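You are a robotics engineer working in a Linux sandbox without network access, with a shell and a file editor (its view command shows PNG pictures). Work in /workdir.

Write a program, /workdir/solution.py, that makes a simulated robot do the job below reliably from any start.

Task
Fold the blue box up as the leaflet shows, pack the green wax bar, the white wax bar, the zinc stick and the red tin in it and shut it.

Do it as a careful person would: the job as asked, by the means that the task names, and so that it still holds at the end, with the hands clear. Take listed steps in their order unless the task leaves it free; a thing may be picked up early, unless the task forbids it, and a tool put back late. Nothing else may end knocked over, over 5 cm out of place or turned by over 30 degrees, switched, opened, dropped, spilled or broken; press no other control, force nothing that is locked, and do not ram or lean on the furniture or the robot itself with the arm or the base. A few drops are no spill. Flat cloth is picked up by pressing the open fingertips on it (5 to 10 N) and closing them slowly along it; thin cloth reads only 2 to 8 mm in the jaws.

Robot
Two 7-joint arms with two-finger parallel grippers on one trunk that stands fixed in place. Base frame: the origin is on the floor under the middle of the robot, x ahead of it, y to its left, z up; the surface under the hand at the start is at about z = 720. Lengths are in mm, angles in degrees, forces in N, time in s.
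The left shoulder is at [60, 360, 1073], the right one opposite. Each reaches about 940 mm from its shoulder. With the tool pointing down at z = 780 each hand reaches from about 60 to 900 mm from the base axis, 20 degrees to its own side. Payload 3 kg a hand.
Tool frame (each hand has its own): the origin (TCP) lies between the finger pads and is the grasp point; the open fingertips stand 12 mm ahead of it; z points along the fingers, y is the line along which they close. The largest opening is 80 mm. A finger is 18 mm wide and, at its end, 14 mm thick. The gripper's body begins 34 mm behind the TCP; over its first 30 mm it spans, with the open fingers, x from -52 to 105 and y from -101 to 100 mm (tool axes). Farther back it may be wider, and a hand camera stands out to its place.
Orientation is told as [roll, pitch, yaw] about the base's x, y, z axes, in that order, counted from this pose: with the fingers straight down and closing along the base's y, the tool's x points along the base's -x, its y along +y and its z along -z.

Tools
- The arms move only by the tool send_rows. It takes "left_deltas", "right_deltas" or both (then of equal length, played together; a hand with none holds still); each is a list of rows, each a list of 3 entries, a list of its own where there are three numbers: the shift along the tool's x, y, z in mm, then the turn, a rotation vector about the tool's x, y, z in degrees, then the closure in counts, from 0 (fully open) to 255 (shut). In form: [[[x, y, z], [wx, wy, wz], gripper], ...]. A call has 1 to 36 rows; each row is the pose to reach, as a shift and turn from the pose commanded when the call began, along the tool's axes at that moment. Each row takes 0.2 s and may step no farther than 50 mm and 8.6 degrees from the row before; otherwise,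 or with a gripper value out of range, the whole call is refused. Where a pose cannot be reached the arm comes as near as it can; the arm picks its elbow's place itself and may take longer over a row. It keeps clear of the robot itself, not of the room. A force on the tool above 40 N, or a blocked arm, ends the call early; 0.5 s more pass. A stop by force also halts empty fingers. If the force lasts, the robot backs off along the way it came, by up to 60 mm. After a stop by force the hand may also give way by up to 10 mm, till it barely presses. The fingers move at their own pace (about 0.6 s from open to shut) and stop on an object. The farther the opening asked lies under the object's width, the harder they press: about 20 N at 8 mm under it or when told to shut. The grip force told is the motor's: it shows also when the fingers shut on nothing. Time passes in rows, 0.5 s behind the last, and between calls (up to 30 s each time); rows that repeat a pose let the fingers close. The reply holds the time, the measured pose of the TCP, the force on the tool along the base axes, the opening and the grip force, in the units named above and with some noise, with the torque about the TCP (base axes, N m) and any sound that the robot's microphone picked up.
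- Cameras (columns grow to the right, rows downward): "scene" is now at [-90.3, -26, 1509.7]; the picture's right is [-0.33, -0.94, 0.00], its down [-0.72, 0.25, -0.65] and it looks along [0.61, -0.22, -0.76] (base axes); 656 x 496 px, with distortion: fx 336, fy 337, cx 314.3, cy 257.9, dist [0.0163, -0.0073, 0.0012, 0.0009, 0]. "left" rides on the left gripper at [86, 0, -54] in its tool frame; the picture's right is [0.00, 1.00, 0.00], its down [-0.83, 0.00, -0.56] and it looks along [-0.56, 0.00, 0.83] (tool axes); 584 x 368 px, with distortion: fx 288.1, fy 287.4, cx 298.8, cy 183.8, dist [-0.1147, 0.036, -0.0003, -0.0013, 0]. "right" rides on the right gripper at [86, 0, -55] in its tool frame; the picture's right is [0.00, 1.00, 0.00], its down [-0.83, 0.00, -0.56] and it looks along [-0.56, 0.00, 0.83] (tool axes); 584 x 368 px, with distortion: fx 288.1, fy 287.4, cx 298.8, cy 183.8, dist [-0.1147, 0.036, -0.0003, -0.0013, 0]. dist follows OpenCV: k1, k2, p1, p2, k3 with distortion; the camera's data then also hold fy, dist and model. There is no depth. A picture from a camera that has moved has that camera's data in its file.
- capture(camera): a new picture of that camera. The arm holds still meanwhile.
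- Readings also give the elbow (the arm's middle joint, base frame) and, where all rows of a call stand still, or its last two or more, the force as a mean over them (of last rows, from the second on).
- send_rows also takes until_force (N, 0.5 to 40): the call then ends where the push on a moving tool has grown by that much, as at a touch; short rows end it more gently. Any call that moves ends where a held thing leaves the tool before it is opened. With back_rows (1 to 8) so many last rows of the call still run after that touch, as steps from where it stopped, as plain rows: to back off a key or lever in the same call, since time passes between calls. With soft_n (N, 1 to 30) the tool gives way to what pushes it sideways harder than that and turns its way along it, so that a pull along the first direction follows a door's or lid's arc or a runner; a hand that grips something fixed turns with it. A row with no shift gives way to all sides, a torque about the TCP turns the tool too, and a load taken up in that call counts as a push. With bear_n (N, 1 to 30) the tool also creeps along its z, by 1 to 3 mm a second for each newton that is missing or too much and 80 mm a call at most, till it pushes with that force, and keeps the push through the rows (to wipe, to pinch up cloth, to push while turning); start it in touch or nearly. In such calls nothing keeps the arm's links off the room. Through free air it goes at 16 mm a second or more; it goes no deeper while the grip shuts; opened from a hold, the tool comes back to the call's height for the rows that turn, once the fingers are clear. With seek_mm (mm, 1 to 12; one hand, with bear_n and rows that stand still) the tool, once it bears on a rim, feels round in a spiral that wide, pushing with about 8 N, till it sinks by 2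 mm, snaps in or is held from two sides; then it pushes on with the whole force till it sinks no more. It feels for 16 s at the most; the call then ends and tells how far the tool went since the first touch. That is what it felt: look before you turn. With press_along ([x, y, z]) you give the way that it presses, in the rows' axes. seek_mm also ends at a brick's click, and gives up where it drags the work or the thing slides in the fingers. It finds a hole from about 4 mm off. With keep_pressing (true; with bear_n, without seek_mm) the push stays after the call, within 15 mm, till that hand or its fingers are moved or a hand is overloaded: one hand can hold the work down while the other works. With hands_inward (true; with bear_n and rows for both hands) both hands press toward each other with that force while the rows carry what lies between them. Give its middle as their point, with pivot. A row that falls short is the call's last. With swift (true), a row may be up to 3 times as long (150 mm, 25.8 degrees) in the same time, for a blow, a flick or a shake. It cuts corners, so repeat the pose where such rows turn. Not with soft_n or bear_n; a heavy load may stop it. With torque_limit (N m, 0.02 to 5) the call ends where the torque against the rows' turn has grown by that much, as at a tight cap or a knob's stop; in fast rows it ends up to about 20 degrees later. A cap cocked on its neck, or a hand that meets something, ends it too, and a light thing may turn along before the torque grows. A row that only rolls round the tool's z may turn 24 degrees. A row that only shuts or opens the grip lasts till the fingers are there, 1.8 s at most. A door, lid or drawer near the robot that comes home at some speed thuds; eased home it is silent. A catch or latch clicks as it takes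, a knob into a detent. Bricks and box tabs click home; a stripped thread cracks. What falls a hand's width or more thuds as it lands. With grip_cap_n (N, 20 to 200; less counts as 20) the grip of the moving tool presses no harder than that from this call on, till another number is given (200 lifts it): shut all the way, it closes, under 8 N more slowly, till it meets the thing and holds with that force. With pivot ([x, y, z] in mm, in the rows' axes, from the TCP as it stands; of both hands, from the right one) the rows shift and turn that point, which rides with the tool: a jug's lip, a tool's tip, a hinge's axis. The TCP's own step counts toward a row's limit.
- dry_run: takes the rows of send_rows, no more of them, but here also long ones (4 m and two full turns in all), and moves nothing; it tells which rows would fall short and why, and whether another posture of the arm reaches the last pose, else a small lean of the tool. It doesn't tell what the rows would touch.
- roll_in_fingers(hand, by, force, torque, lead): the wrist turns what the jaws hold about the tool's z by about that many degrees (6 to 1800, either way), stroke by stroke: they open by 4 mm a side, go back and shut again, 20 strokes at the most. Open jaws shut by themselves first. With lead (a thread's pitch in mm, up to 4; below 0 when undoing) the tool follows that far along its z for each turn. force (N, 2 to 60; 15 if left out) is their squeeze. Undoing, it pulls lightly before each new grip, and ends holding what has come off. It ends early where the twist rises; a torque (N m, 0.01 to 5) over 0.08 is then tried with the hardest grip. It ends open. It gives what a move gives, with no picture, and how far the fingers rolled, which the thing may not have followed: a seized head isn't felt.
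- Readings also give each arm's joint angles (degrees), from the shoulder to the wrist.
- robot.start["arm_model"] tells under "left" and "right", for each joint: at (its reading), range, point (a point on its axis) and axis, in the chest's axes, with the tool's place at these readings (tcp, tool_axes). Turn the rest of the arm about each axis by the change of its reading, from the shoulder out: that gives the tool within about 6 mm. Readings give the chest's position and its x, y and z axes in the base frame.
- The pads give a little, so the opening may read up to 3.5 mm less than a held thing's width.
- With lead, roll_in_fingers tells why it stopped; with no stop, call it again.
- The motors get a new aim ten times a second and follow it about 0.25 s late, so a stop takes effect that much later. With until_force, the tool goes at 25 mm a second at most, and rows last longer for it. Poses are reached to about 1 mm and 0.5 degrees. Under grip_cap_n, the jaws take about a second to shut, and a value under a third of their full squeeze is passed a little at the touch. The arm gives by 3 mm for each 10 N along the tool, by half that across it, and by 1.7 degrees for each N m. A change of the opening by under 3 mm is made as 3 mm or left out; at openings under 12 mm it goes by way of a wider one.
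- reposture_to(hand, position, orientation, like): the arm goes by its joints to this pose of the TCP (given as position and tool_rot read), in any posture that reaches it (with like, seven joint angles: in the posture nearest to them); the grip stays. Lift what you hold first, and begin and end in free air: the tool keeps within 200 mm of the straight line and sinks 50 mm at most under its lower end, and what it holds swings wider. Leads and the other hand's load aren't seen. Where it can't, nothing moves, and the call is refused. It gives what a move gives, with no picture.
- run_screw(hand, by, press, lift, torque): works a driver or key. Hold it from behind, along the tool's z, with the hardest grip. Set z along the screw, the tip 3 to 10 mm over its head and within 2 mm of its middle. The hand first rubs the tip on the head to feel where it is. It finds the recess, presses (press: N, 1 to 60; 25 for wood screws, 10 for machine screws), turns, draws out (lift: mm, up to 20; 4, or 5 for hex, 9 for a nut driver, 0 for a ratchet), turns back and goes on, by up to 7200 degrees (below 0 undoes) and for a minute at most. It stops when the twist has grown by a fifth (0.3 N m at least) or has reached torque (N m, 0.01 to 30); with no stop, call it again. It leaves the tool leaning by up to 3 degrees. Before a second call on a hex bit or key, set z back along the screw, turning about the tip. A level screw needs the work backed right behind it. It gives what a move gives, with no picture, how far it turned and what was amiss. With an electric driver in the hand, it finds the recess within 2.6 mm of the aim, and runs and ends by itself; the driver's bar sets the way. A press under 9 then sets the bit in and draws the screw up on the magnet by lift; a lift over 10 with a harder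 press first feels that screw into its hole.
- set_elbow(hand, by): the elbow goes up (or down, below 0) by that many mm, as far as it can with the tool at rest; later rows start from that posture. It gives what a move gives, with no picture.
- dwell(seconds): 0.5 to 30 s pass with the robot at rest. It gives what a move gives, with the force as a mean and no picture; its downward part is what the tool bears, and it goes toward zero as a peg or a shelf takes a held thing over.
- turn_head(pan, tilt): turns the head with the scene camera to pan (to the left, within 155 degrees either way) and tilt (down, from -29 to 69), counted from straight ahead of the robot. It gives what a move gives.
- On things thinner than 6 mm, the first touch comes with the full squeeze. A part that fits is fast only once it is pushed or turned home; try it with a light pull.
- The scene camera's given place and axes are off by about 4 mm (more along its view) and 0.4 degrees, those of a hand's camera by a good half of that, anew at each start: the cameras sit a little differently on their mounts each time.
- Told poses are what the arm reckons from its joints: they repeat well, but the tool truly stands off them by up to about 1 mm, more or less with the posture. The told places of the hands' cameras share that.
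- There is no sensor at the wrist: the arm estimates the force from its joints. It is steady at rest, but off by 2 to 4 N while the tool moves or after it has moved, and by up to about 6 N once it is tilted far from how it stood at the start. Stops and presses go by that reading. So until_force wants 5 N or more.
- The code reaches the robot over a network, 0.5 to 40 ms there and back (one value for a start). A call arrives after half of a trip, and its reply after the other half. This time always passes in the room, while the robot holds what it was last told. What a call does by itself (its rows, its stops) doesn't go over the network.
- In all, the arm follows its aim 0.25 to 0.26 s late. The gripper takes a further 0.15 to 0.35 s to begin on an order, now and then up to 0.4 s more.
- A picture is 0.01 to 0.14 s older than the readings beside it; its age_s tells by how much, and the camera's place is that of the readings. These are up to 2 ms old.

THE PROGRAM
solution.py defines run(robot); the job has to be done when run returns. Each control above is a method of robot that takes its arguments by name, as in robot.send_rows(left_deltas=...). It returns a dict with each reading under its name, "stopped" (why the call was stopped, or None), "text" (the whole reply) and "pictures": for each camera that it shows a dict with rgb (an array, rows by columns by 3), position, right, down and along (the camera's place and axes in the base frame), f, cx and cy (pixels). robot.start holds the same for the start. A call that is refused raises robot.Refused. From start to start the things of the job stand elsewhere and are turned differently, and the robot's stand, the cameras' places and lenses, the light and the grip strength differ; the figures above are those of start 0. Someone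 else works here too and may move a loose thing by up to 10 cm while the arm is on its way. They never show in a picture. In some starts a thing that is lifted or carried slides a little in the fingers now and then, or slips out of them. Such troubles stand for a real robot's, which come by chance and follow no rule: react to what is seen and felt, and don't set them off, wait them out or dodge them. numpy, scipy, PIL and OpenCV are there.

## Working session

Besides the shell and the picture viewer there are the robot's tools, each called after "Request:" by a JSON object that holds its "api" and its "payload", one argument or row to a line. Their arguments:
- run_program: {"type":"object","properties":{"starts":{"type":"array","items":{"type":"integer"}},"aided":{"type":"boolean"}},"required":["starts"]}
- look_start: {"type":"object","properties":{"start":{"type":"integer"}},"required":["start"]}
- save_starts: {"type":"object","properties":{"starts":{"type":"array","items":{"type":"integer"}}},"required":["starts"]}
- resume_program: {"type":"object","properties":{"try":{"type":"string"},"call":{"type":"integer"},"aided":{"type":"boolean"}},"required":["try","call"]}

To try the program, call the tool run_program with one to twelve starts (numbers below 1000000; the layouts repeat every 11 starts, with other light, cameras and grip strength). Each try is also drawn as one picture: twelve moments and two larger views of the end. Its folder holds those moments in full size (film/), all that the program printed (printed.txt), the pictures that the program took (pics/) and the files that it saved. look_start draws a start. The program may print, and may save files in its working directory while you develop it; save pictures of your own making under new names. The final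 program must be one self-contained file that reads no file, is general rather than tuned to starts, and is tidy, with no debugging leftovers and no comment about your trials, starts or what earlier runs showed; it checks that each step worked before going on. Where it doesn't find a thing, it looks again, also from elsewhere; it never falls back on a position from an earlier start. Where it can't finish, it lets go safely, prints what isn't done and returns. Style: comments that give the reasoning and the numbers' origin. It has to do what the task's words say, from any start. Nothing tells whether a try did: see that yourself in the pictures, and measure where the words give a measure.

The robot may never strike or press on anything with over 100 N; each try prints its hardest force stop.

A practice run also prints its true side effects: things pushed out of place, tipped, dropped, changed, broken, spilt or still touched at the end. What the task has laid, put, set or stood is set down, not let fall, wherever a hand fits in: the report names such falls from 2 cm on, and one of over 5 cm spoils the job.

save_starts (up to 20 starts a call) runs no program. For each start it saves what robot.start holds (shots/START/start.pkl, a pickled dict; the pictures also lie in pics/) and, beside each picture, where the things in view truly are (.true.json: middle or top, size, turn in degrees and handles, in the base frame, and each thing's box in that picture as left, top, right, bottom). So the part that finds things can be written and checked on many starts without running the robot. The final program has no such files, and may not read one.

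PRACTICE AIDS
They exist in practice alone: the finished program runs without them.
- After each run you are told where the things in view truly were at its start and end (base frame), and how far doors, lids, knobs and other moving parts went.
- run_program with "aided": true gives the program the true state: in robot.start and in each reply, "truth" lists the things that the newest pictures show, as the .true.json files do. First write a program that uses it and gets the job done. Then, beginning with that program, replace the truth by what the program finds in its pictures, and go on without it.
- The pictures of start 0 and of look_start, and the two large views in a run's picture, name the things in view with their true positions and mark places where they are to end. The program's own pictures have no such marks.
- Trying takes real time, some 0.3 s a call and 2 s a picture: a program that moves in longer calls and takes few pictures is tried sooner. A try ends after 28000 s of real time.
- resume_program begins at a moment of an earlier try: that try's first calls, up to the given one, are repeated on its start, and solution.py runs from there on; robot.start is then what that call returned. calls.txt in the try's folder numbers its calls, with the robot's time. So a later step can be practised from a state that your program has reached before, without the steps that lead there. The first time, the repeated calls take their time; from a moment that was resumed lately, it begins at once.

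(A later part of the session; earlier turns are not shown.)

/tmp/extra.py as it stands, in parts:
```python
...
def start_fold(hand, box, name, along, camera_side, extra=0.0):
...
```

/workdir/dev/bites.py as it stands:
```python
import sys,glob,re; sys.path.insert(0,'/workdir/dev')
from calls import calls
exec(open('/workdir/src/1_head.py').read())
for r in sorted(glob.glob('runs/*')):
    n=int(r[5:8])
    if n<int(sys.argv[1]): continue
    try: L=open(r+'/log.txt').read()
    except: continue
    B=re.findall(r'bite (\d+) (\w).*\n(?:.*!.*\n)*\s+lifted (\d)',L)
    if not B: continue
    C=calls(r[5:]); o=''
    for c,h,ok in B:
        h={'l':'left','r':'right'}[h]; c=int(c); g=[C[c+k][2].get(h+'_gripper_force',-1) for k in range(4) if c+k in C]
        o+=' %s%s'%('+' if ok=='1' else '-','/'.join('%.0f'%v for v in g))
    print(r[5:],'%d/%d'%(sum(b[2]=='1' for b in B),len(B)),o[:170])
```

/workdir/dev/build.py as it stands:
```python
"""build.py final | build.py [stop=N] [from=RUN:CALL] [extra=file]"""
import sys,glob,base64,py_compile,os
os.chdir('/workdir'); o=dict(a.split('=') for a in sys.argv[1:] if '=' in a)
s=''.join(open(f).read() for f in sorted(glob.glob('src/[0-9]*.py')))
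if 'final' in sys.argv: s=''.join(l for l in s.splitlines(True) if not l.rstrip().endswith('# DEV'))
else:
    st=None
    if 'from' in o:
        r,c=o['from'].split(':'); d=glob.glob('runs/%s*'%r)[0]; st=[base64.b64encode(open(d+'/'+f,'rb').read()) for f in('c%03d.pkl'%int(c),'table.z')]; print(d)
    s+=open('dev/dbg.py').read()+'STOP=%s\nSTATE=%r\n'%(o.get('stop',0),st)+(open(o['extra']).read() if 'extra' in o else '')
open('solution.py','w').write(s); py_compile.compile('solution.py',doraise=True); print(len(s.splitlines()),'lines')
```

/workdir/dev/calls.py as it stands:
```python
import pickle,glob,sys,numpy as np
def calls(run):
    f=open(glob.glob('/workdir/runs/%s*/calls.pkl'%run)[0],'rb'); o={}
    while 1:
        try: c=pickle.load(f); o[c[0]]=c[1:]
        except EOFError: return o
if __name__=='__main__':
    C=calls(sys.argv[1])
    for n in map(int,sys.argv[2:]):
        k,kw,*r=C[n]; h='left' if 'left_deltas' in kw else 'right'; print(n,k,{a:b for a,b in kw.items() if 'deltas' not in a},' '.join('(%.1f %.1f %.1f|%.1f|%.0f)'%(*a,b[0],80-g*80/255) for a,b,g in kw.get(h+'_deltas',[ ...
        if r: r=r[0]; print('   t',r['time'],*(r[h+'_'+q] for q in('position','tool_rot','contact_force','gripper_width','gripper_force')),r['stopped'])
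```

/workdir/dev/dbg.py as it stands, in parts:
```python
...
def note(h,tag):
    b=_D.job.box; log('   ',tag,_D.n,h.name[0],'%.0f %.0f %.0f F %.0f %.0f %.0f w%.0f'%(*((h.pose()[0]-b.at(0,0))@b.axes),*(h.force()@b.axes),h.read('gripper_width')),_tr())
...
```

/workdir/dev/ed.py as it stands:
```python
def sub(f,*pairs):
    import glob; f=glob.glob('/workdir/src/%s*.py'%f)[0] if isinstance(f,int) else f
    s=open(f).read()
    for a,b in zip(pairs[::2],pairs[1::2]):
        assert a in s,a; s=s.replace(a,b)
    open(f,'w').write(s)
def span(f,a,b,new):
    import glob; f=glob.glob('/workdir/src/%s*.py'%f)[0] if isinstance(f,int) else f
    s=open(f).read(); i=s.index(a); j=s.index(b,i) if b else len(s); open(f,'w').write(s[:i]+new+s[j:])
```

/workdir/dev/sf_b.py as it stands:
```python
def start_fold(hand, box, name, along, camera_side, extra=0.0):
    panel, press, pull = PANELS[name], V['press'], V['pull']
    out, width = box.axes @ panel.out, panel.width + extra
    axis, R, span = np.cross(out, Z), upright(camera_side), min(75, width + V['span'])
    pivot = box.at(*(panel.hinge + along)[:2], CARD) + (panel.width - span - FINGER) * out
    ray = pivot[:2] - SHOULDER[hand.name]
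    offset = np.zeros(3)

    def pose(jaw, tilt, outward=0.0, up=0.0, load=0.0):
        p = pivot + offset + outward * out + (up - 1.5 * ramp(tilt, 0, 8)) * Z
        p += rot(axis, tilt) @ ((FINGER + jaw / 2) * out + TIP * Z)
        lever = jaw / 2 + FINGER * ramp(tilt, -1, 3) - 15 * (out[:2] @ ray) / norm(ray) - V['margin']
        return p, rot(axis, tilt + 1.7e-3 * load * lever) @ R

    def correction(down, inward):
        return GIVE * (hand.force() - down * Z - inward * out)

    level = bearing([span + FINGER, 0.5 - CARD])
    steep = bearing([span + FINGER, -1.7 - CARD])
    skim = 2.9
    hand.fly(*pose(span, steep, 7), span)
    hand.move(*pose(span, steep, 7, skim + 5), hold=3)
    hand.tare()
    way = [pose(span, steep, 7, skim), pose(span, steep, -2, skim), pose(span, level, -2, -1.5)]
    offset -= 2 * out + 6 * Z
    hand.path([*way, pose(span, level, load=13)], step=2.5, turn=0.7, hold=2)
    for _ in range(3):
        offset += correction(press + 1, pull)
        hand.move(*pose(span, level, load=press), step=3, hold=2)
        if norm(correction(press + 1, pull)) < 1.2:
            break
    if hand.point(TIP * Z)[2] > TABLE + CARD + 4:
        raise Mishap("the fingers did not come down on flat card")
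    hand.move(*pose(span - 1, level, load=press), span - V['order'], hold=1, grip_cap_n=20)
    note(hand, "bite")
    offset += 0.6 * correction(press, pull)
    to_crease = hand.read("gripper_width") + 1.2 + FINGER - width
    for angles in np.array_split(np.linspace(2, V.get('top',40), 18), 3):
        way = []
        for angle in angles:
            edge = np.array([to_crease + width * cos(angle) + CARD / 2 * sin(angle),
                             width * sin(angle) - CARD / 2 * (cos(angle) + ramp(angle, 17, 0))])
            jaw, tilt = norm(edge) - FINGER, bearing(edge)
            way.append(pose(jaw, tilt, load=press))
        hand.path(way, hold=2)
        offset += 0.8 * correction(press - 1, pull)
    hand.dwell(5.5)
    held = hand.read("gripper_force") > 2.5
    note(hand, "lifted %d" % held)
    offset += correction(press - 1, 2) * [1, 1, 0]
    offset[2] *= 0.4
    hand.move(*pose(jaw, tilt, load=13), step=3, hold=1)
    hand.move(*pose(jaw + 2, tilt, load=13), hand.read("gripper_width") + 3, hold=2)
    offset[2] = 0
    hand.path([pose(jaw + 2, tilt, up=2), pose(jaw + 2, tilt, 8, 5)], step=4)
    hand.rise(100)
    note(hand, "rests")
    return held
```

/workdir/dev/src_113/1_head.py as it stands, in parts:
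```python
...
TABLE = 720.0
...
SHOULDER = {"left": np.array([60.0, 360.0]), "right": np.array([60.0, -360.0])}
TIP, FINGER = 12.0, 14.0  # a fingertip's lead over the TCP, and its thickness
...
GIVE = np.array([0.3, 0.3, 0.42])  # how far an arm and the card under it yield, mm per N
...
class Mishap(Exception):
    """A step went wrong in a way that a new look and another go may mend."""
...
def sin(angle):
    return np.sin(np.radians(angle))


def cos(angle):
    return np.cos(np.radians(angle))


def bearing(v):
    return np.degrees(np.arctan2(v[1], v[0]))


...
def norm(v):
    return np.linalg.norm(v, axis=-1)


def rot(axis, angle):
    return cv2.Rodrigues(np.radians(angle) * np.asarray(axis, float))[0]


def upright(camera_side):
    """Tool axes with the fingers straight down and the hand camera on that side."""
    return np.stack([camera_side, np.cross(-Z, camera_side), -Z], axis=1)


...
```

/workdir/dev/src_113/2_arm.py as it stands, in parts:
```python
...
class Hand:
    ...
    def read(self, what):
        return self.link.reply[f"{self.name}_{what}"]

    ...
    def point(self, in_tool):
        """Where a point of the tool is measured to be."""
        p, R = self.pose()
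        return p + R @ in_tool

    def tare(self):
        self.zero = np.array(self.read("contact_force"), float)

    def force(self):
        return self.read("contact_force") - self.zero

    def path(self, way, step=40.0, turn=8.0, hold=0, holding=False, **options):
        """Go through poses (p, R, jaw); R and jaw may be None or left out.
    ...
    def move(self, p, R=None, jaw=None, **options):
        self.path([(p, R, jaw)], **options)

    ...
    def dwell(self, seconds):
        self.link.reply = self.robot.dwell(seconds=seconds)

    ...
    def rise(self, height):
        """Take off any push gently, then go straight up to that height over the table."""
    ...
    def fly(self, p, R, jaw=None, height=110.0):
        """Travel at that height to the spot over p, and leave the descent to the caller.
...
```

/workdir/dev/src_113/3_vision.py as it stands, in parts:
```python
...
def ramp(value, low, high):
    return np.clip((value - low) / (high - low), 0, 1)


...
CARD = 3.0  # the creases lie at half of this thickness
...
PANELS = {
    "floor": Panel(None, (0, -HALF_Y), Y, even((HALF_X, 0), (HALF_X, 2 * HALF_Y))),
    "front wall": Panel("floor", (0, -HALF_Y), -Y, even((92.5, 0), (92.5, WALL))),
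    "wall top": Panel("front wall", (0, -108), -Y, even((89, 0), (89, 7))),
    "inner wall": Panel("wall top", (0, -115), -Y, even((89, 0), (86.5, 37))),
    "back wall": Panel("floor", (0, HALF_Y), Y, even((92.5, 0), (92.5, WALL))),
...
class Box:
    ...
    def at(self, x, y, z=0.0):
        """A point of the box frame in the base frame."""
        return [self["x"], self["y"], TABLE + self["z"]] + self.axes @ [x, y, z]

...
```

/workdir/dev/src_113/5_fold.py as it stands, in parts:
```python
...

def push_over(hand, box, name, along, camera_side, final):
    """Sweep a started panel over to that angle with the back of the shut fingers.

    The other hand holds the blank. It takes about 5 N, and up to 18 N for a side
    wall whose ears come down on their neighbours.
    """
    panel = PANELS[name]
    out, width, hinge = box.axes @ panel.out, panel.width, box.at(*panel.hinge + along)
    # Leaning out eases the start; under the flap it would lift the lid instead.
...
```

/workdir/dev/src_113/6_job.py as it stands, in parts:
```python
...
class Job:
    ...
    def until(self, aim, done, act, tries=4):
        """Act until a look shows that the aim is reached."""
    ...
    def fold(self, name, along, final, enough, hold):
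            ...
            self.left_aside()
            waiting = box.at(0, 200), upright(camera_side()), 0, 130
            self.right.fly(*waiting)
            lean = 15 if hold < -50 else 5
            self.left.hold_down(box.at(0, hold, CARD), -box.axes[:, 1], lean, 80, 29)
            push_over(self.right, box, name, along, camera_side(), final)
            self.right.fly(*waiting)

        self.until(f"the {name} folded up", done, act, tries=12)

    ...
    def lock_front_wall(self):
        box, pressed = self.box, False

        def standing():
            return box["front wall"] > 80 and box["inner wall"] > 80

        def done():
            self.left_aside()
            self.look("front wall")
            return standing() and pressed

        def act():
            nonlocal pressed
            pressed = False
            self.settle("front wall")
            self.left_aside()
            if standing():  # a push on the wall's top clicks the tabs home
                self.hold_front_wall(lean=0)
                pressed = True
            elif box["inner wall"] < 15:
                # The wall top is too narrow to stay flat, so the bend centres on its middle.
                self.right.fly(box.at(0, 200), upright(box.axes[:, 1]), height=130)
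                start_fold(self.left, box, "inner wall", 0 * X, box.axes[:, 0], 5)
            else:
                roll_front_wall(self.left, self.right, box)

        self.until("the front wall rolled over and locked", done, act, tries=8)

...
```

```bash
cd /workdir && python3 dev/bite2.py 117; grep 'MISHAP\|lifted\|^look' runs/117*/log.txt
```

```text
left side
  99 pad 38.2 z0.6 edge 39.0 z1.6 (0) inner -49.8 z3.0 tilt -1.6 w74.0 g18 F out5 z28 box 0
  100 pad 37.3 z8.9 edge 38.1 z9.8 (12) inner -49.7 z1.9 tilt 4.6 w73.3 g18 F out7 z28 box 0
  101 pad 34.6 z17.0 edge 35.5 z17.7 (24) inner -49.7 z1.2 tilt 10.6 w71.8 g14 F out6 z27 box -0
  102 pad 31.1 z24.5 edge 31.0 z25.1 (37) inner -48.9 z0.5 tilt 16.7 w69.6 g6 F out7 z28 box -1
right side
  117 pad 38.1 z0.6 edge 39.0 z1.5 (0) inner -49.9 z3.0 tilt -1.6 w74.0 g18 F out7 z28 box 0
  118 pad 36.7 z8.9 edge 38.1 z9.7 (12) inner -50.3 z2.1 tilt 4.5 w73.3 g18 F out3 z24 box 0
  119 pad 35.0 z16.9 edge 35.5 z17.7 (25) inner -49.7 z0.9 tilt 10.7 w72.2 g15 F out7 z30 box 0
  120 pad 30.4 z24.8 edge 30.9 z25.2 (38) inner -49.7 z0.8 tilt 16.7 w69.6 g6 F out5 z25 box 0
right lid wing
  136 pad 29.4 z0.4 edge 31.0 z1.6 (0) inner -58.1 z3.0 tilt -1.7 w73.6 g19 F out7 z29 box 0
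  137 pad 28.6 z7.3 edge 30.2 z8.4 (13) inner -58.2 z2.1 tilt 3.4 w72.9 g17 F out6 z25 box 0
  138 pad 26.6 z13.6 edge 28.1 z14.7 (25) inner -58.3 z1.2 tilt 8.3 w71.8 g14 F out7 z26 box 0
  139 pad 23.4 z19.7 edge 24.6 z20.4 (38) inner -58.0 z0.8 tilt 13.1 w69.6 g6 F out6 z26 box 0
left lid wing
  156 pad 29.0 z0.8 edge 31.0 z1.6 (0) inner -58.3 z3.1 tilt -1.5 w73.3 g19 F out8 z26 box 0
  157 pad 28.8 z7.5 edge 30.3 z8.1 (12) inner -57.9 z2.3 tilt 3.4 w72.9 g17 F out8 z26 box 0
  158 pad 26.5 z13.8 edge 28.1 z14.6 (25) inner -58.0 z1.2 tilt 8.5 w71.4 g13 F out8 z27 box 0
  159 pad 23.4 z19.9 edge 24.6 z20.3 (37) inner -58.0 z1.0 tilt 13.1 w69.6 g6 F out9 z24 box 0
lid flap
  175 pad 29.9 z0.8 edge 30.0 z1.7 (0) inner -52.6 z3.2 tilt -1.7 w68.5 g4 F out7 z26 box 0
  176 pad 29.7 z6.9 edge 29.5 z7.1 (11) inner -51.9 z2.2 tilt 3.3 w67.7 g3 F out10 z23 box -2
  177 pad 26.5 z13.2 edge 30.0 z1.7 (0) inner -52.1 z1.3 tilt 8.6 w65.5 g0 F out7 z27 box -2
  178 pad 24.8 z19.0 edge 30.0 z1.7 (0) inner -52.2 z0.6 tilt 13.4 w65.1 g0 F out10 z28 box -2
inner wall
  195 pad 35.8 z0.8 edge 37.0 z1.4 (-0) inner -52.6 z3.1 tilt -1.5 w74.4 g18 F out6 z29 box 0
  196 pad 35.2 z9.4 edge 36.8 z5.5 (6) inner -50.7 z2.6 tilt 4.5 w72.2 g16 F out8 z29 box 0
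  197 pad 32.4 z17.9 edge 36.1 z9.4 (12) inner -50.2 z1.0 tilt 11.6 w70.3 g15 F out8 z26 box 0
  198 pad 28.1 z25.8 edge 35.7 z11.2 (15) inner -50.0 z0.6 tilt 17.9 w68.1 g6 F out10 z29 box 0
    lifted 1 103 r -82 45 26 F -6 2 27 w70  Sl37
look 111 a0.88 Sl16 BEl-4 | 
    lifted 1 121 r 81 45 26 F 5 -0 25 w70  Sr38
look 129 a0.85 Sr12 | 
    lifted 1 140 r 72 160 24 F 7 -0 25 w70  Wr38
look 148 a0.84 Wr15 | 
    lifted 1 160 r -73 163 24 F -8 1 25 w69 [540 -214 -168] Wl38
look 168 a0.86 Sr15 Wl15 | 
    lifted 0 179 r 0 220 23 F -1 10 27 w65 [538 -209 -169]
look 187 a0.88 Sl12 Wr7 fl5 | 
    lifted 1 199 l -1 -103 27 F 1 -10 26 w68  T22 I15
look 208 a0.78 Sl15 I8 | 
```

```bash
cd /workdir && python3 - <<'EOF'
exec(open('dev/ed.py').read())
span(5,'def start_fold','def push_over','''def start_fold(hand, box, name, along, camera_side, extra=0.0):
    """Bend a flat panel to 40 degrees, so that it rests at about 20 and a finger gets under it.

    The inner finger pins the neighbouring panel to the table. The outer finger's pad
    bites the free edge, and the hand rocks about the inner fingertip. The 20 N bite
    would drag that fingertip, so the arm presses hard and also pulls inward, as far
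    as the table's friction allows. Tells whether the edge stayed on the pad.
    """
    panel, press, pull = PANELS[name], 28, 6
    out, width = box.axes @ panel.out, panel.width + extra
    axis, R = np.cross(out, Z), upright(camera_side)
    pivot = box.at(*(panel.hinge + along)[:2], CARD) + (panel.width - 75 - FINGER) * out
    ray = pivot[:2] - SHOULDER[hand.name]
    level = -1.6  # the tilt with one fingertip on the card and one on the table
    offset = np.zeros(3)  # the command's lead over the true pose: it makes the forces

    def pose(jaw, tilt, outward=0.0, up=0.0, load=0.0):
        # The fingertip's rounded corner lets the hand sink as it tilts.
        p = pivot + offset + outward * out + (up - 1.5 * ramp(tilt, 0, 8)) * Z
        p += rot(axis, tilt) @ ((FINGER + jaw / 2) * out + TIP * Z)
        # The wrist yields 1.7 degrees a N m to the off-centre load, and more toward the shoulder.
        lever = jaw / 2 - 12 + FINGER * ramp(tilt, -1, 3) - 15 * out[:2] @ ray / norm(ray)
        return p, rot(axis, tilt + 1.7e-3 * load * lever) @ R

    def correction(down=press, inward=pull):
        return GIVE * (hand.force() - down * Z - inward * out)

    # The outer fingertip comes down beside the edge and skims up to it, 1.2 mm over the table.
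    skim = (75 + FINGER) * sin(3) + 1.2 - CARD
    hand.fly(*pose(75, -3, 7), 75)
    hand.move(*pose(75, -3, 7, skim + 5), hold=3)
    hand.tare()
    way = [pose(75, -3, 7, skim), pose(75, -3, -2, skim), pose(75, level, -2, -1.5)]
    offset -= 2 * out + 6 * Z
    hand.path([*way, pose(75, level, load=press / 2)], step=2.5, turn=0.7, hold=2)
    for _ in range(3):
        offset += correction()
        hand.move(*pose(75, level, load=press), step=3, hold=2)
        if norm(correction()) < 1:
            break
    if hand.point(TIP * Z)[2] > TABLE + CARD + 4:
        raise Mishap("the fingers did not come down on flat card")
    # The jaws follow the edge like a spring. They close by 5 of the 7 mm asked, so the bite
    # fades before the steep panel can lever the inner finger loose.
    jaw = 74
    for _ in range(2):
        hand.move(*pose(jaw, level, load=press), jaw - 7, hold=1, grip_cap_n=20)
        slid, jaw = jaw - hand.read("gripper_width"), hand.read("gripper_width")
        pivot += slid * out
        if slid < 2.5:
            break
    note(hand, "bite")  # DEV
    offset += 0.6 * correction(press - 1)
    to_crease = jaw + 1.2 + FINGER - width  # the pad gives 1.2
    for angles in np.array_split(np.linspace(2, 40, 18), 3):
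        way = []
        for angle in angles:
            # The pad's end rolls from the cut edge's middle to its lower corner.
            edge = np.array([to_crease + width * cos(angle) + CARD / 2 * sin(angle),
                             width * sin(angle) - CARD / 2 * (cos(angle) + ramp(angle, 17, 0))])
            jaw, tilt = norm(edge) - FINGER, bearing(edge)
            way.append(pose(jaw, tilt, load=press))
        hand.path(way, hold=2)
        offset += 0.8 * correction(press - 2)
    hand.dwell(5.5)
    held = hand.read("gripper_force") > 2
    note(hand, "lifted %d" % held)  # DEV
    # Jaws that move under the full press jolt the arm; with none, they shoot the blank away.
    offset += GIVE * (pull - 2) * out
    offset[2] *= 0.4
    hand.move(*pose(jaw, tilt, load=press / 2), step=3, hold=1)
    hand.move(*pose(jaw + 2, tilt, load=press / 2), hand.read("gripper_width") + 3, hold=2)
    offset[2] = 0
    hand.path([pose(jaw + 2, tilt, up=2), pose(jaw + 2, tilt, 8, 5)], step=4)
    hand.rise(100)
    return held


''')
sub(6,'self.until(f"the {name} folded up", done, act, tries=12)','self.until(f"the {name} folded up", done, act, tries=18)',
 'self.until("the front wall rolled over and locked", done, act, tries=8)','self.until("the front wall rolled over and locked", done, act, tries=14)')
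EOF
python3 dev/build.py
```

```text
1808 lines
```

Request:
{"api": "run_program", "payload": {
  "starts": [242,246,206,250],
  "aided": true
}}

```text
start 242: the program ran to its end; ended at 1503 s after 781 calls; force stops 0; side effects: none; picture: runs/118_start242/film.png
truly, at the start (base frame, mm): blue box middle [682.0, -387.0, 721.0], turned 61.0 degrees; green wax bar middle [535.0, -80.0, 732.0], turned 129.0 degrees; blue box inside top [680.0, -386.0, 723.0], turned 61.0 degrees; white wax bar middle [445.0, -22.0, 732.0], turned 76.0 degrees; zinc stick middle [496.0, -570.0, 733.0], turned -40.0 degrees; red tin middle [574.0, -564.0, 731.0], turned 84.0 degrees; blue box right lid wing middle [577.0, -215.0, 721.0], turned to 0.0 degrees (shut 90.0, open 0.0); blue box lid flap middle [461.0, -267.0, 721.0], turned to 0.0 degrees (shut 90.0, open 0.0); blue box lid middle [531.0, -305.0, 721.0], turned to 0.0 degrees (shut 90.0, open 0.0); blue box right back ear middle [658.0, -248.0, 721.0], turned to 0.0 degrees (shut 90.0, open 0.0); blue box back wall middle [604.0, -345.0, 721.0], turned to -0.0 degrees (shut 90.0, open 0.0); blue box left lid wing middle [480.0, -393.0, 721.0], turned to 0.0 degrees (shut 90.0, open 0.0); blue box left back ear middle [551.0, -443.0, 721.0], turned to 0.0 degrees (shut 90.0, open 0.0); blue box right side middle [735.0, -290.0, 721.0], turned to 0.0 degrees (shut 90.0, open 0.0); leaflet middle [893.0, -3.0, 853.0], turned -72.0 degrees; blue box left side middle [629.0, -485.0, 721.0], turned to 0.0 degrees (shut 90.0, open 0.0)
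truly, at the end (base frame, mm): blue box middle [537.0, -196.0, 721.0], turned -166.0 degrees; green wax bar middle [590.0, -173.0, 735.0], turned 103.0 degrees; blue box inside top [538.0, -198.0, 723.0], turned -166.0 degrees; white wax bar middle [483.0, -198.0, 735.0], turned 103.0 degrees; blue box lid middle [539.0, -203.0, 760.0], turned to 93.6 degrees (shut 90.0, open 0.0); blue box left back ear middle [621.0, -244.0, 741.0], turned to 89.2 degrees (shut 90.0, open 0.0); blue box back wall middle [554.0, -265.0, 741.0], turned to 86.7 degrees (shut 90.0, open 0.0); blue box left lid wing middle [622.0, -181.0, 746.0], turned to 93.9 degrees (shut 90.0, open 0.0); blue box left side middle [627.0, -175.0, 741.0], turned to 89.1 degrees (shut 90.0, open 0.0); blue box wall top middle [522.0, -132.0, 761.0], turned to 87.2 degrees (shut 90.0, open 0.0); blue box right back ear middle [485.0, -277.0, 741.0], turned to 89.2 degrees (shut 90.0, open 0.0); blue box lid flap middle [524.0, -140.0, 744.0], turned to 85.6 degrees (shut 90.0, open 0.0); blue box inner wall middle [523.0, -136.0, 742.0], turned to 91.8 degrees (shut 90.0, open 0.0); blue box left front ear middle [588.0, -116.0, 741.0], turned to 89.5 degrees (shut 90.0, open 0.0); blue box right lid wing middle [454.0, -221.0, 746.0], turned to 90.1 degrees (shut 90.0, open 0.0); blue box front wall middle [521.0, -129.0, 741.0], turned to 89.2 degrees (shut 90.0, open 0.0)
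truly, parts that move: blue box right lid wing turns from 90 (shut) to 0 (open) degrees: 0 at the start, 0 to 154.8 on the way, 90.1 at the end; blue box lid flap turns from 90 (shut) to 0 (open) degrees: 0 at the start, 0 to 101.3 on the way, 85.6 at the end; blue box lid turns from 90 (shut) to 0 (open) degrees: 0 at the start, -0.4 to 93.6 on the way, 93.6 at the end; blue box right back ear turns from 90 (shut) to 0 (open) degrees: 0 at the start, -21.9 to 156.6 on the way, 89.2 at the end; blue box back wall turns from 90 (shut) to 0 (open) degrees: -0 at the start, -0.5 to 90.7 on the way, 86.7 at the end; blue box left lid wing turns from 90 (shut) to 0 (open) degrees: 0 at the start, 0 to 159.1 on the way, 93.9 at the end; blue box left back ear turns from 90 (shut) to 0 (open) degrees: 0 at the start, -35.6 to 155.4 on the way, 89.2 at the end; blue box right side turns from 90 (shut) to 0 (open) degrees: 0 at the start, 0 to 145.5 on the way, 89 at the end
The box is folded, packed and shut.

start 246: the program ran to its end; ended at 1312 s after 692 calls; force stops 0; side effects: none; picture: runs/118_start246/film.png
truly, at the start (base frame, mm): blue box middle [501.0, -463.0, 721.0], turned -111.0 degrees; green wax bar middle [592.0, -187.0, 732.0], turned 119.0 degrees; blue box inside top [503.0, -464.0, 723.0], turned -111.0 degrees; white wax bar middle [540.0, -80.0, 732.0], turned 147.0 degrees; zinc stick middle [641.0, -709.0, 733.0], turned -55.0 degrees; red tin middle [435.0, -691.0, 731.0], turned 151.0 degrees; blue box right front ear middle [378.0, -535.0, 721.0], turned to 0.0 degrees (shut 90.0, open 0.0); blue box right side middle [461.0, -567.0, 721.0], turned to 0.0 degrees (shut 90.0, open 0.0); blue box front wall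 middle [418.0, -432.0, 721.0], turned to -0.0 degrees (shut 90.0, open 0.0); blue box wall top middle [397.0, -424.0, 721.0], turned to -0.0 degrees (shut 90.0, open 0.0); blue box inner wall middle [376.0, -416.0, 721.0], turned to 0.0 degrees (shut 90.0, open 0.0); blue box right back ear middle [544.0, -598.0, 721.0], turned to 0.0 degrees (shut 90.0, open 0.0); blue box back wall middle [584.0, -495.0, 721.0], turned to -0.0 degrees (shut 90.0, open 0.0); blue box left front ear middle [456.0, -328.0, 721.0], turned to 0.0 degrees (shut 90.0, open 0.0); blue box left side middle [541.0, -359.0, 721.0], turned to 0.0 degrees (shut 90.0, open 0.0); blue box right lid wing middle [628.0, -620.0, 721.0], turned to 0.0 degrees (shut 90.0, open 0.0)
truly, at the end (base frame, mm): blue box middle [542.0, -190.0, 721.0], turned -175.0 degrees; green wax bar middle [598.0, -174.0, 735.0], turned 95.0 degrees; blue box inside top [542.0, -191.0, 723.0], turned -175.0 degrees; white wax bar middle [487.0, -183.0, 735.0], turned 95.0 degrees; blue box lid middle [543.0, -197.0, 760.0], turned to 93.5 degrees (shut 90.0, open 0.0); blue box left back ear middle [617.0, -249.0, 741.0], turned to 89.2 degrees (shut 90.0, open 0.0); blue box back wall middle [548.0, -259.0, 741.0], turned to 86.7 degrees (shut 90.0, open 0.0); blue box left lid wing middle [628.0, -187.0, 746.0], turned to 93.0 degrees (shut 90.0, open 0.0); blue box left side middle [633.0, -181.0, 741.0], turned to 89.6 degrees (shut 90.0, open 0.0); blue box wall top middle [536.0, -124.0, 761.0], turned to 88.0 degrees (shut 90.0, open 0.0); blue box lid flap middle [537.0, -132.0, 745.0], turned to 85.7 degrees (shut 90.0, open 0.0); blue box inner wall middle [536.0, -128.0, 742.0], turned to 91.0 degrees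 (shut 90.0, open 0.0); blue box left front ear middle [603.0, -118.0, 741.0], turned to 89.5 degrees (shut 90.0, open 0.0); blue box right lid wing middle [456.0, -202.0, 746.0], turned to 89.5 degrees (shut 90.0, open 0.0); blue box front wall middle [536.0, -120.0, 741.0], turned to 89.2 degrees (shut 90.0, open 0.0); blue box right side middle [450.0, -198.0, 741.0], turned to 89.0 degrees (shut 90.0, open 0.0)
truly, parts that move: blue box right front ear turns from 90 (shut) to 0 (open) degrees: 0 at the start, -22.5 to 148.4 on the way, 89.5 at the end; blue box right side turns from 90 (shut) to 0 (open) degrees: 0 at the start, 0 to 145.9 on the way, 89 at the end; blue box front wall turns from 90 (shut) to 0 (open) degrees: -0 at the start, -0.1 to 90.9 on the way, 89.2 at the end; blue box wall top turns from 90 (shut) to 0 (open) degrees: -0 at the start, -0 to 98.5 on the way, 88 at the end; blue box inner wall turns from 90 (shut) to 0 (open) degrees: 0 at the start, -0.5 to 107.6 on the way, 91 at the end; blue box right back ear turns from 90 (shut) to 0 (open) degrees: 0 at the start, -22.9 to 157.8 on the way, 89.2 at the end; blue box back wall turns from 90 (shut) to 0 (open) degrees: -0 at the start, -0.5 to 90.8 on the way, 86.7 at the end; blue box left front ear turns from 90 (shut) to 0 (open) degrees: 0 at the start, -42.2 to 147.9 on the way, 89.5 at the end
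The box is folded, packed and shut.

start 206: the program ran to its end; ended at 1492 s after 795 calls; force stops 4, the hardest at 68 N; side effects: none; picture: runs/118_start206/film.png
truly, at the start (base frame, mm): blue box middle [637.0, -303.0, 721.0], turned -91.0 degrees; green wax bar middle [463.0, -51.0, 732.0], turned 23.0 degrees; blue box inside top [639.0, -303.0, 723.0], turned -91.0 degrees; white wax bar middle [595.0, -18.0, 732.0], turned -58.0 degrees; zinc stick middle [639.0, -587.0, 733.0], turned 74.0 degrees; red tin middle [644.0, -488.0, 731.0], turned 134.0 degrees; leaflet middle [820.0, 121.0, 853.0], turned -78.0 degrees; blue box left side middle [640.0, -192.0, 721.0], turned to 0.0 degrees (shut 90.0, open 0.0); blue box left back ear middle [728.0, -194.0, 721.0], turned to 0.0 degrees (shut 90.0, open 0.0); blue box left front ear middle [550.0, -191.0, 721.0], turned to 0.0 degrees (shut 90.0, open 0.0); blue box inner wall middle [503.0, -301.0, 721.0], turned to 0.0 degrees (shut 90.0, open 0.0); blue box right front ear middle [545.0, -412.0, 721.0], turned to 0.0 degrees (shut 90.0, open 0.0); blue box wall top middle [526.0, -301.0, 721.0], turned to -0.0 degrees (shut 90.0, open 0.0); blue box left lid wing middle [814.0, -206.0, 721.0], turned to 0.0 degrees (shut 90.0, open 0.0); blue box front wall middle [548.0, -302.0, 721.0], turned to -0.0 degrees (shut 90.0, open 0.0); blue box back wall middle [726.0, -305.0, 721.0], turned to -0.0 degrees (shut 90.0, open 0.0)
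truly, at the end (base frame, mm): blue box middle [538.0, -205.0, 721.0], turned -166.0 degrees; blue box inside top [538.0, -206.0, 723.0], turned -166.0 degrees; white wax bar middle [483.0, -208.0, 735.0], turned -76.0 degrees; blue box lid middle [539.0, -212.0, 760.0], turned to 93.8 degrees (shut 90.0, open 0.0); blue box left back ear middle [621.0, -252.0, 741.0], turned to 89.3 degrees (shut 90.0, open 0.0); blue box back wall middle [555.0, -273.0, 741.0], turned to 86.8 degrees (shut 90.0, open 0.0); blue box left lid wing middle [622.0, -188.0, 745.0], turned to 94.7 degrees (shut 90.0, open 0.0); blue box left side middle [626.0, -182.0, 741.0], turned to 89.9 degrees (shut 90.0, open 0.0); blue box wall top middle [521.0, -141.0, 761.0], turned to 88.3 degrees (shut 90.0, open 0.0); blue box right back ear middle [486.0, -286.0, 741.0], turned to 89.2 degrees (shut 90.0, open 0.0); blue box lid flap middle [523.0, -149.0, 744.0], turned to 85.5 degrees (shut 90.0, open 0.0); blue box inner wall middle [522.0, -144.0, 742.0], turned to 90.7 degrees (shut 90.0, open 0.0); blue box left front ear middle [587.0, -124.0, 741.0], turned to 89.5 degrees (shut 90.0, open 0.0); blue box right lid wing middle [454.0, -231.0, 745.0], turned to 90.0 degrees (shut 90.0, open 0.0); blue box front wall middle [521.0, -137.0, 741.0], turned to 89.2 degrees (shut 90.0, open 0.0); blue box right side middle [449.0, -227.0, 741.0], turned to 89.1 degrees (shut 90.0, open 0.0)
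truly, parts that move: blue box left side turns from 90 (shut) to 0 (open) degrees: 0 at the start, 0 to 153.7 on the way, 89.9 at the end; blue box left back ear turns from 90 (shut) to 0 (open) degrees: 0 at the start, -49.2 to 157.7 on the way, 89.3 at the end; blue box left front ear turns from 90 (shut) to 0 (open) degrees: 0 at the start, -48.7 to 148.6 on the way, 89.5 at the end; blue box inner wall turns from 90 (shut) to 0 (open) degrees: 0 at the start, -0.1 to 107.5 on the way, 90.7 at the end; blue box right front ear turns from 90 (shut) to 0 (open) degrees: 0 at the start, -15.9 to 149.5 on the way, 89.5 at the end; blue box wall top turns from 90 (shut) to 0 (open) degrees: -0 at the start, -0 to 98.5 on the way, 88.3 at the end; blue box left lid wing turns from 90 (shut) to 0 (open) degrees: 0 at the start, 0 to 160.1 on the way, 94.7 at the end; blue box front wall turns from 90 (shut) to 0 (open) degrees: -0 at the start, -0.1 to 91.8 on the way, 89.2 at the end
Getting the left side folded up: stopped in row 5 (right hand): the force on the tool passed its limit at 40 N (the readings are from after the stop); the commanded pose is now the measured one
Getting the front wall rolled over and locked: stopped in row 7 (left hand): the force on the tool passed its limit at 40 N (the readings are from after the stop); the commanded pose is now the measured one
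Getting the front wall rolled over and locked: stopped in row 9 (left hand): the force on the tool passed its limit at 42 N (the readings are from after the stop); the commanded pose is now the measured one
Getting the front wall rolled over and locked: stopped in row 9 (left hand): the force on the tool passed its limit at 68 N (the readings are from after the stop); the commanded pose is now the measured one
The box is folded, packed and shut.

start 250: the program ran to its end; ended at 1356 s after 717 calls; force stops 0; side effects: none; picture: runs/118_start250/film.png
truly, at the start (base frame, mm): blue box middle [637.0, -303.0, 721.0], turned -91.0 degrees; green wax bar middle [463.0, -51.0, 732.0], turned 23.0 degrees; blue box inside top [639.0, -303.0, 723.0], turned -91.0 degrees; white wax bar middle [595.0, -18.0, 732.0], turned -58.0 degrees; zinc stick middle [639.0, -587.0, 733.0], turned 74.0 degrees; red tin middle [644.0, -488.0, 731.0], turned 134.0 degrees; blue box left front ear middle [550.0, -191.0, 721.0], turned to 0.0 degrees (shut 90.0, open 0.0); blue box left side middle [640.0, -192.0, 721.0], turned to 0.0 degrees (shut 90.0, open 0.0); blue box right front ear middle [545.0, -412.0, 721.0], turned to 0.0 degrees (shut 90.0, open 0.0); leaflet middle [820.0, 121.0, 853.0], turned -78.0 degrees; blue box left back ear middle [728.0, -194.0, 721.0], turned to 0.0 degrees (shut 90.0, open 0.0); blue box inner wall middle [503.0, -301.0, 721.0], turned to 0.0 degrees (shut 90.0, open 0.0); blue box wall top middle [526.0, -301.0, 721.0], turned to -0.0 degrees (shut 90.0, open 0.0); blue box front wall middle [548.0, -301.0, 721.0], turned to -0.0 degrees (shut 90.0, open 0.0); blue box right side middle [635.0, -414.0,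 721.0], turned to 0.0 degrees (shut 90.0, open 0.0); blue box left lid wing middle [814.0, -206.0, 721.0], turned to 0.0 degrees (shut 90.0, open 0.0)
truly, at the end (base frame, mm): blue box middle [546.0, -219.0, 721.0], turned -165.0 degrees; green wax bar middle [601.0, -194.0, 735.0], turned -75.0 degrees; blue box inside top [546.0, -220.0, 723.0], turned -165.0 degrees; white wax bar middle [492.0, -223.0, 735.0], turned -75.0 degrees; zinc stick middle [559.0, -264.0, 736.0], turned -165.0 degrees; red tin middle [546.0, -206.0, 734.0], turned 166.0 degrees; blue box lid flap middle [567.0, -298.0, 887.0], turned to 64.6 degrees (shut 90.0, open 0.0); blue box left lid wing middle [650.0, -274.0, 819.0], turned to 94.3 degrees (shut 90.0, open 0.0); blue box lid middle [570.0, -310.0, 816.0], turned to 37.9 degrees (shut 90.0, open 0.0); blue box right lid wing middle [483.0, -319.0, 819.0], turned to 89.8 degrees (shut 90.0, open 0.0); blue box left back ear middle [629.0, -263.0, 741.0], turned to 93.9 degrees (shut 90.0, open 0.0); blue box back wall middle [567.0, -297.0, 737.0], turned to 50.9 degrees (shut 90.0, open 0.0); blue box left side middle [634.0, -195.0, 741.0], turned to 89.8 degrees (shut 90.0, open 0.0); blue box wall top middle [529.0, -155.0, 761.0], turned to 88.0 degrees (shut 90.0, open 0.0); blue box right back ear middle [495.0, -299.0, 741.0], turned to 91.9 degrees (shut 90.0, open 0.0); blue box inner wall middle [530.0, -158.0, 742.0], turned to 90.9 degrees (shut 90.0, open 0.0)
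truly, parts that move: blue box left front ear turns from 90 (shut) to 0 (open) degrees: 0 at the start, -53.7 to 155.2 on the way, 89.5 at the end; blue box left side turns from 90 (shut) to 0 (open) degrees: 0 at the start, 0 to 155.2 on the way, 89.8 at the end; blue box right front ear turns from 90 (shut) to 0 (open) degrees: 0 at the start, -21.6 to 145 on the way, 89.5 at the end; blue box left back ear turns from 90 (shut) to 0 (open) degrees: 0 at the start, -54.2 to 159 on the way, 93.9 at the end; blue box inner wall turns from 90 (shut) to 0 (open) degrees: 0 at the start, -0.5 to 109.2 on the way, 90.9 at the end; blue box wall top turns from 90 (shut) to 0 (open) degrees: -0 at the start, -0 to 98.7 on the way, 88 at the end; blue box front wall turns from 90 (shut) to 0 (open) degrees: -0 at the start, -0.1 to 91.7 on the way, 89.2 at the end; blue box right side turns from 90 (shut) to 0 (open) degrees: 0 at the start, 0 to 145.5 on the way, 88.9 at the end
Getting the lid shut: stopped in row 5 (right hand): the force on the tool changed by as much as was asked; the commanded pose now lies on the row's line, as far along as the tool got
Getting the lid shut: stopped in row 5 (right hand): the force on the tool changed by as much as was asked; the commanded pose now lies on the row's line, as far along as the tool got
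Getting the lid shut: stopped in row 5 (right hand): the force on the tool changed by as much as was asked; the commanded pose now lies on the row's line, as far along as the tool got
Getting the lid shut: stopped in row 5 (right hand): the force on the tool changed by as much as was asked; the commanded pose now lies on the row's line, as far along as the tool got
Stopped: could not get the lid shut. Not done: shut the lid.
```

```bash
cd /workdir && python3 dev/bites.py 118; for s in 242 246 206 250; do echo "== $s"; grep 'MISHAP' runs/118_start$s/log.txt | cut -c1-150;  grep 'bite' runs/118_start$s/log.txt | grep -o ' w[0-9]*' | tr -d '\n'; echo; done
```

```text
118_start206 4/8  -18/18/10/0 -10/2/0/0 +19/17/13/5 +19/19/14/6 +18/19/14/7 +18/19/14/7 -16/14/10/0 -17/13/7/0
118_start242 6/10  +19/17/12/4 +18/18/12/5 +18/18/13/6 +17/16/9/4 -17/18/14/0 -18/16/9/0 +16/18/13/7 -18/16/0/0 -17/0/0/0 +16/17/13/5
118_start246 6/6  +16/17/12/4 +17/18/14/6 +17/15/14/6 +17/18/13/7 +16/18/14/7 +17/18/15/8
118_start250 6/7  +18/16/11/4 +18/17/14/7 +18/17/13/6 -17/14/7/3 +18/17/14/8 +17/16/12/7 +19/16/12/6
== 242
 w74 w74 w74 w74 w74 w74 w74 w73 w74 w74
== 246
 w74 w74 w74 w74 w74 w74
== 206
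MISHAP stopped in row 5 (right hand): the force on the tool passed its limit  | start_fold
MISHAP stopped in row 7 (left hand): the force on the tool passed its limit a | go < roll_front_wall
MISHAP stopped in row 9 (left hand): the force on the tool passed its limit a | go < roll_front_wall
MISHAP stopped in row 9 (left hand): the force on the tool passed its limit a | go < roll_front_wall
 w73 w74 w67 w74 w75 w74 w74 w72 w72
== 250
MISHAP stopped in row 5 (right hand): the force on the tool changed by as muc | shut_lid
MISHAP stopped in row 5 (right hand): the force on the tool changed by as muc | shut_lid
MISHAP stopped in row 5 (right hand): the force on the tool changed by as muc | shut_lid
MISHAP stopped in row 5 (right hand): the force on the tool changed by as muc | shut_lid
 w74 w74 w74 w74 w74 w74 w74
```

```bash
cd /workdir; ls; ls runs/118_start250 | head -80; grep -n "shut" runs/118_start250/log.txt | head -60
```

```text
__pycache__
dev
pics
runs
shots
solution.py
src
start0
c008.pkl
c010.pkl
c024.pkl
c026.pkl
c040.pkl
c042.pkl
c057.pkl
c059.pkl
c073.pkl
c077.pkl
c090.pkl
c110.pkl
c139.pkl
c141.pkl
c161.pkl
c188.pkl
c190.pkl
c227.pkl
c229.pkl
c250.pkl
c271.pkl
c313.pkl
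c326.pkl
c328.pkl
c361.pkl
c363.pkl
c382.pkl
c410.pkl
c412.pkl
c432.pkl
c459.pkl
c461.pkl
c481.pkl
c508.pkl
c510.pkl
c532.pkl
c535.pkl
c537.pkl
c551.pkl
c553.pkl
c555.pkl
c557.pkl
c571.pkl
c573.pkl
c575.pkl
c577.pkl
c579.pkl
c594.pkl
c596.pkl
c598.pkl
c600.pkl
c602.pkl
c615.pkl
c617.pkl
c619.pkl
c621.pkl
c635.pkl
c637.pkl
c640.pkl
c659.pkl
c679.pkl
c698.pkl
c717.pkl
calls.pkl
calls.txt
d004_scene.pkl
d006_hand.pkl
d008_hand.pkl
d010_hand.pkl
d024_hand.pkl
d026_hand.pkl
d040_hand.pkl
d042_hand.pkl
d057_hand.pkl
d059_hand.pkl
d073_hand.pkl
d077_hand.pkl
d090_hand.pkl
d110_hand.pkl
d139_hand.pkl
196:##### shut the lid call 637 t1197
198:== the lid shut t1202
199:    shut49 646 r -22 226 98 F -0 1 -2 w80 [542 -208 -165]
200:    shut78 647 r -21 159 130 F -3 3 -2 w80  L6
201:    shut106 648 r -22 94 127 F -2 4 1 w80  B91 L16
202:    shut135 649 r -22 59 89 F -1 2 2 w80  L45
204:MISHAP stopped in row 5 (right hand): the force on the tool changed by as muc | shut_lid
206:== the lid shut t1241
207:    shut49 666 r -22 226 97 F -2 0 -2 w80 [543 -211 -165]
208:    shut78 667 r -22 160 131 F -0 3 -1 w80 
209:    shut106 668 r -22 93 126 F -1 1 1 w80  B69 L46
210:    shut135 669 r -22 59 89 F -1 1 -1 w80  B81 L58
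212:MISHAP stopped in row 5 (right hand): the force on the tool changed by as muc | shut_lid
214:== the lid shut t1279
215:    shut49 685 r -22 226 97 F 0 1 -2 w80 [545 -215 -165]
216:    shut78 686 r -22 160 131 F -0 1 -2 w80 
217:    shut106 687 r -22 93 126 F -0 1 -0 w80  B67 L47
218:    shut135 688 r -21 59 89 F -0 0 1 w80  B80 L59
220:MISHAP stopped in row 5 (right hand): the force on the tool changed by as muc | shut_lid
222:== the lid shut t1318
223:    shut49 704 r -21 226 97 F -3 1 -1 w80 [546 -219 -165]
224:    shut78 705 r -22 160 131 F -2 0 -2 w80 
225:    shut106 706 r -22 93 126 F -3 3 -2 w80  B67 L48
226:    shut135 707 r -22 59 89 F -1 2 -2 w80  B79 L60
228:MISHAP stopped in row 5 (right hand): the force on the tool changed by as muc | shut_lid
234:  File "solution.py", line 1707, in shut
235:    self.until("the lid shut", done, act)
239:<run_path>.GiveUp: could not get the lid shut
```

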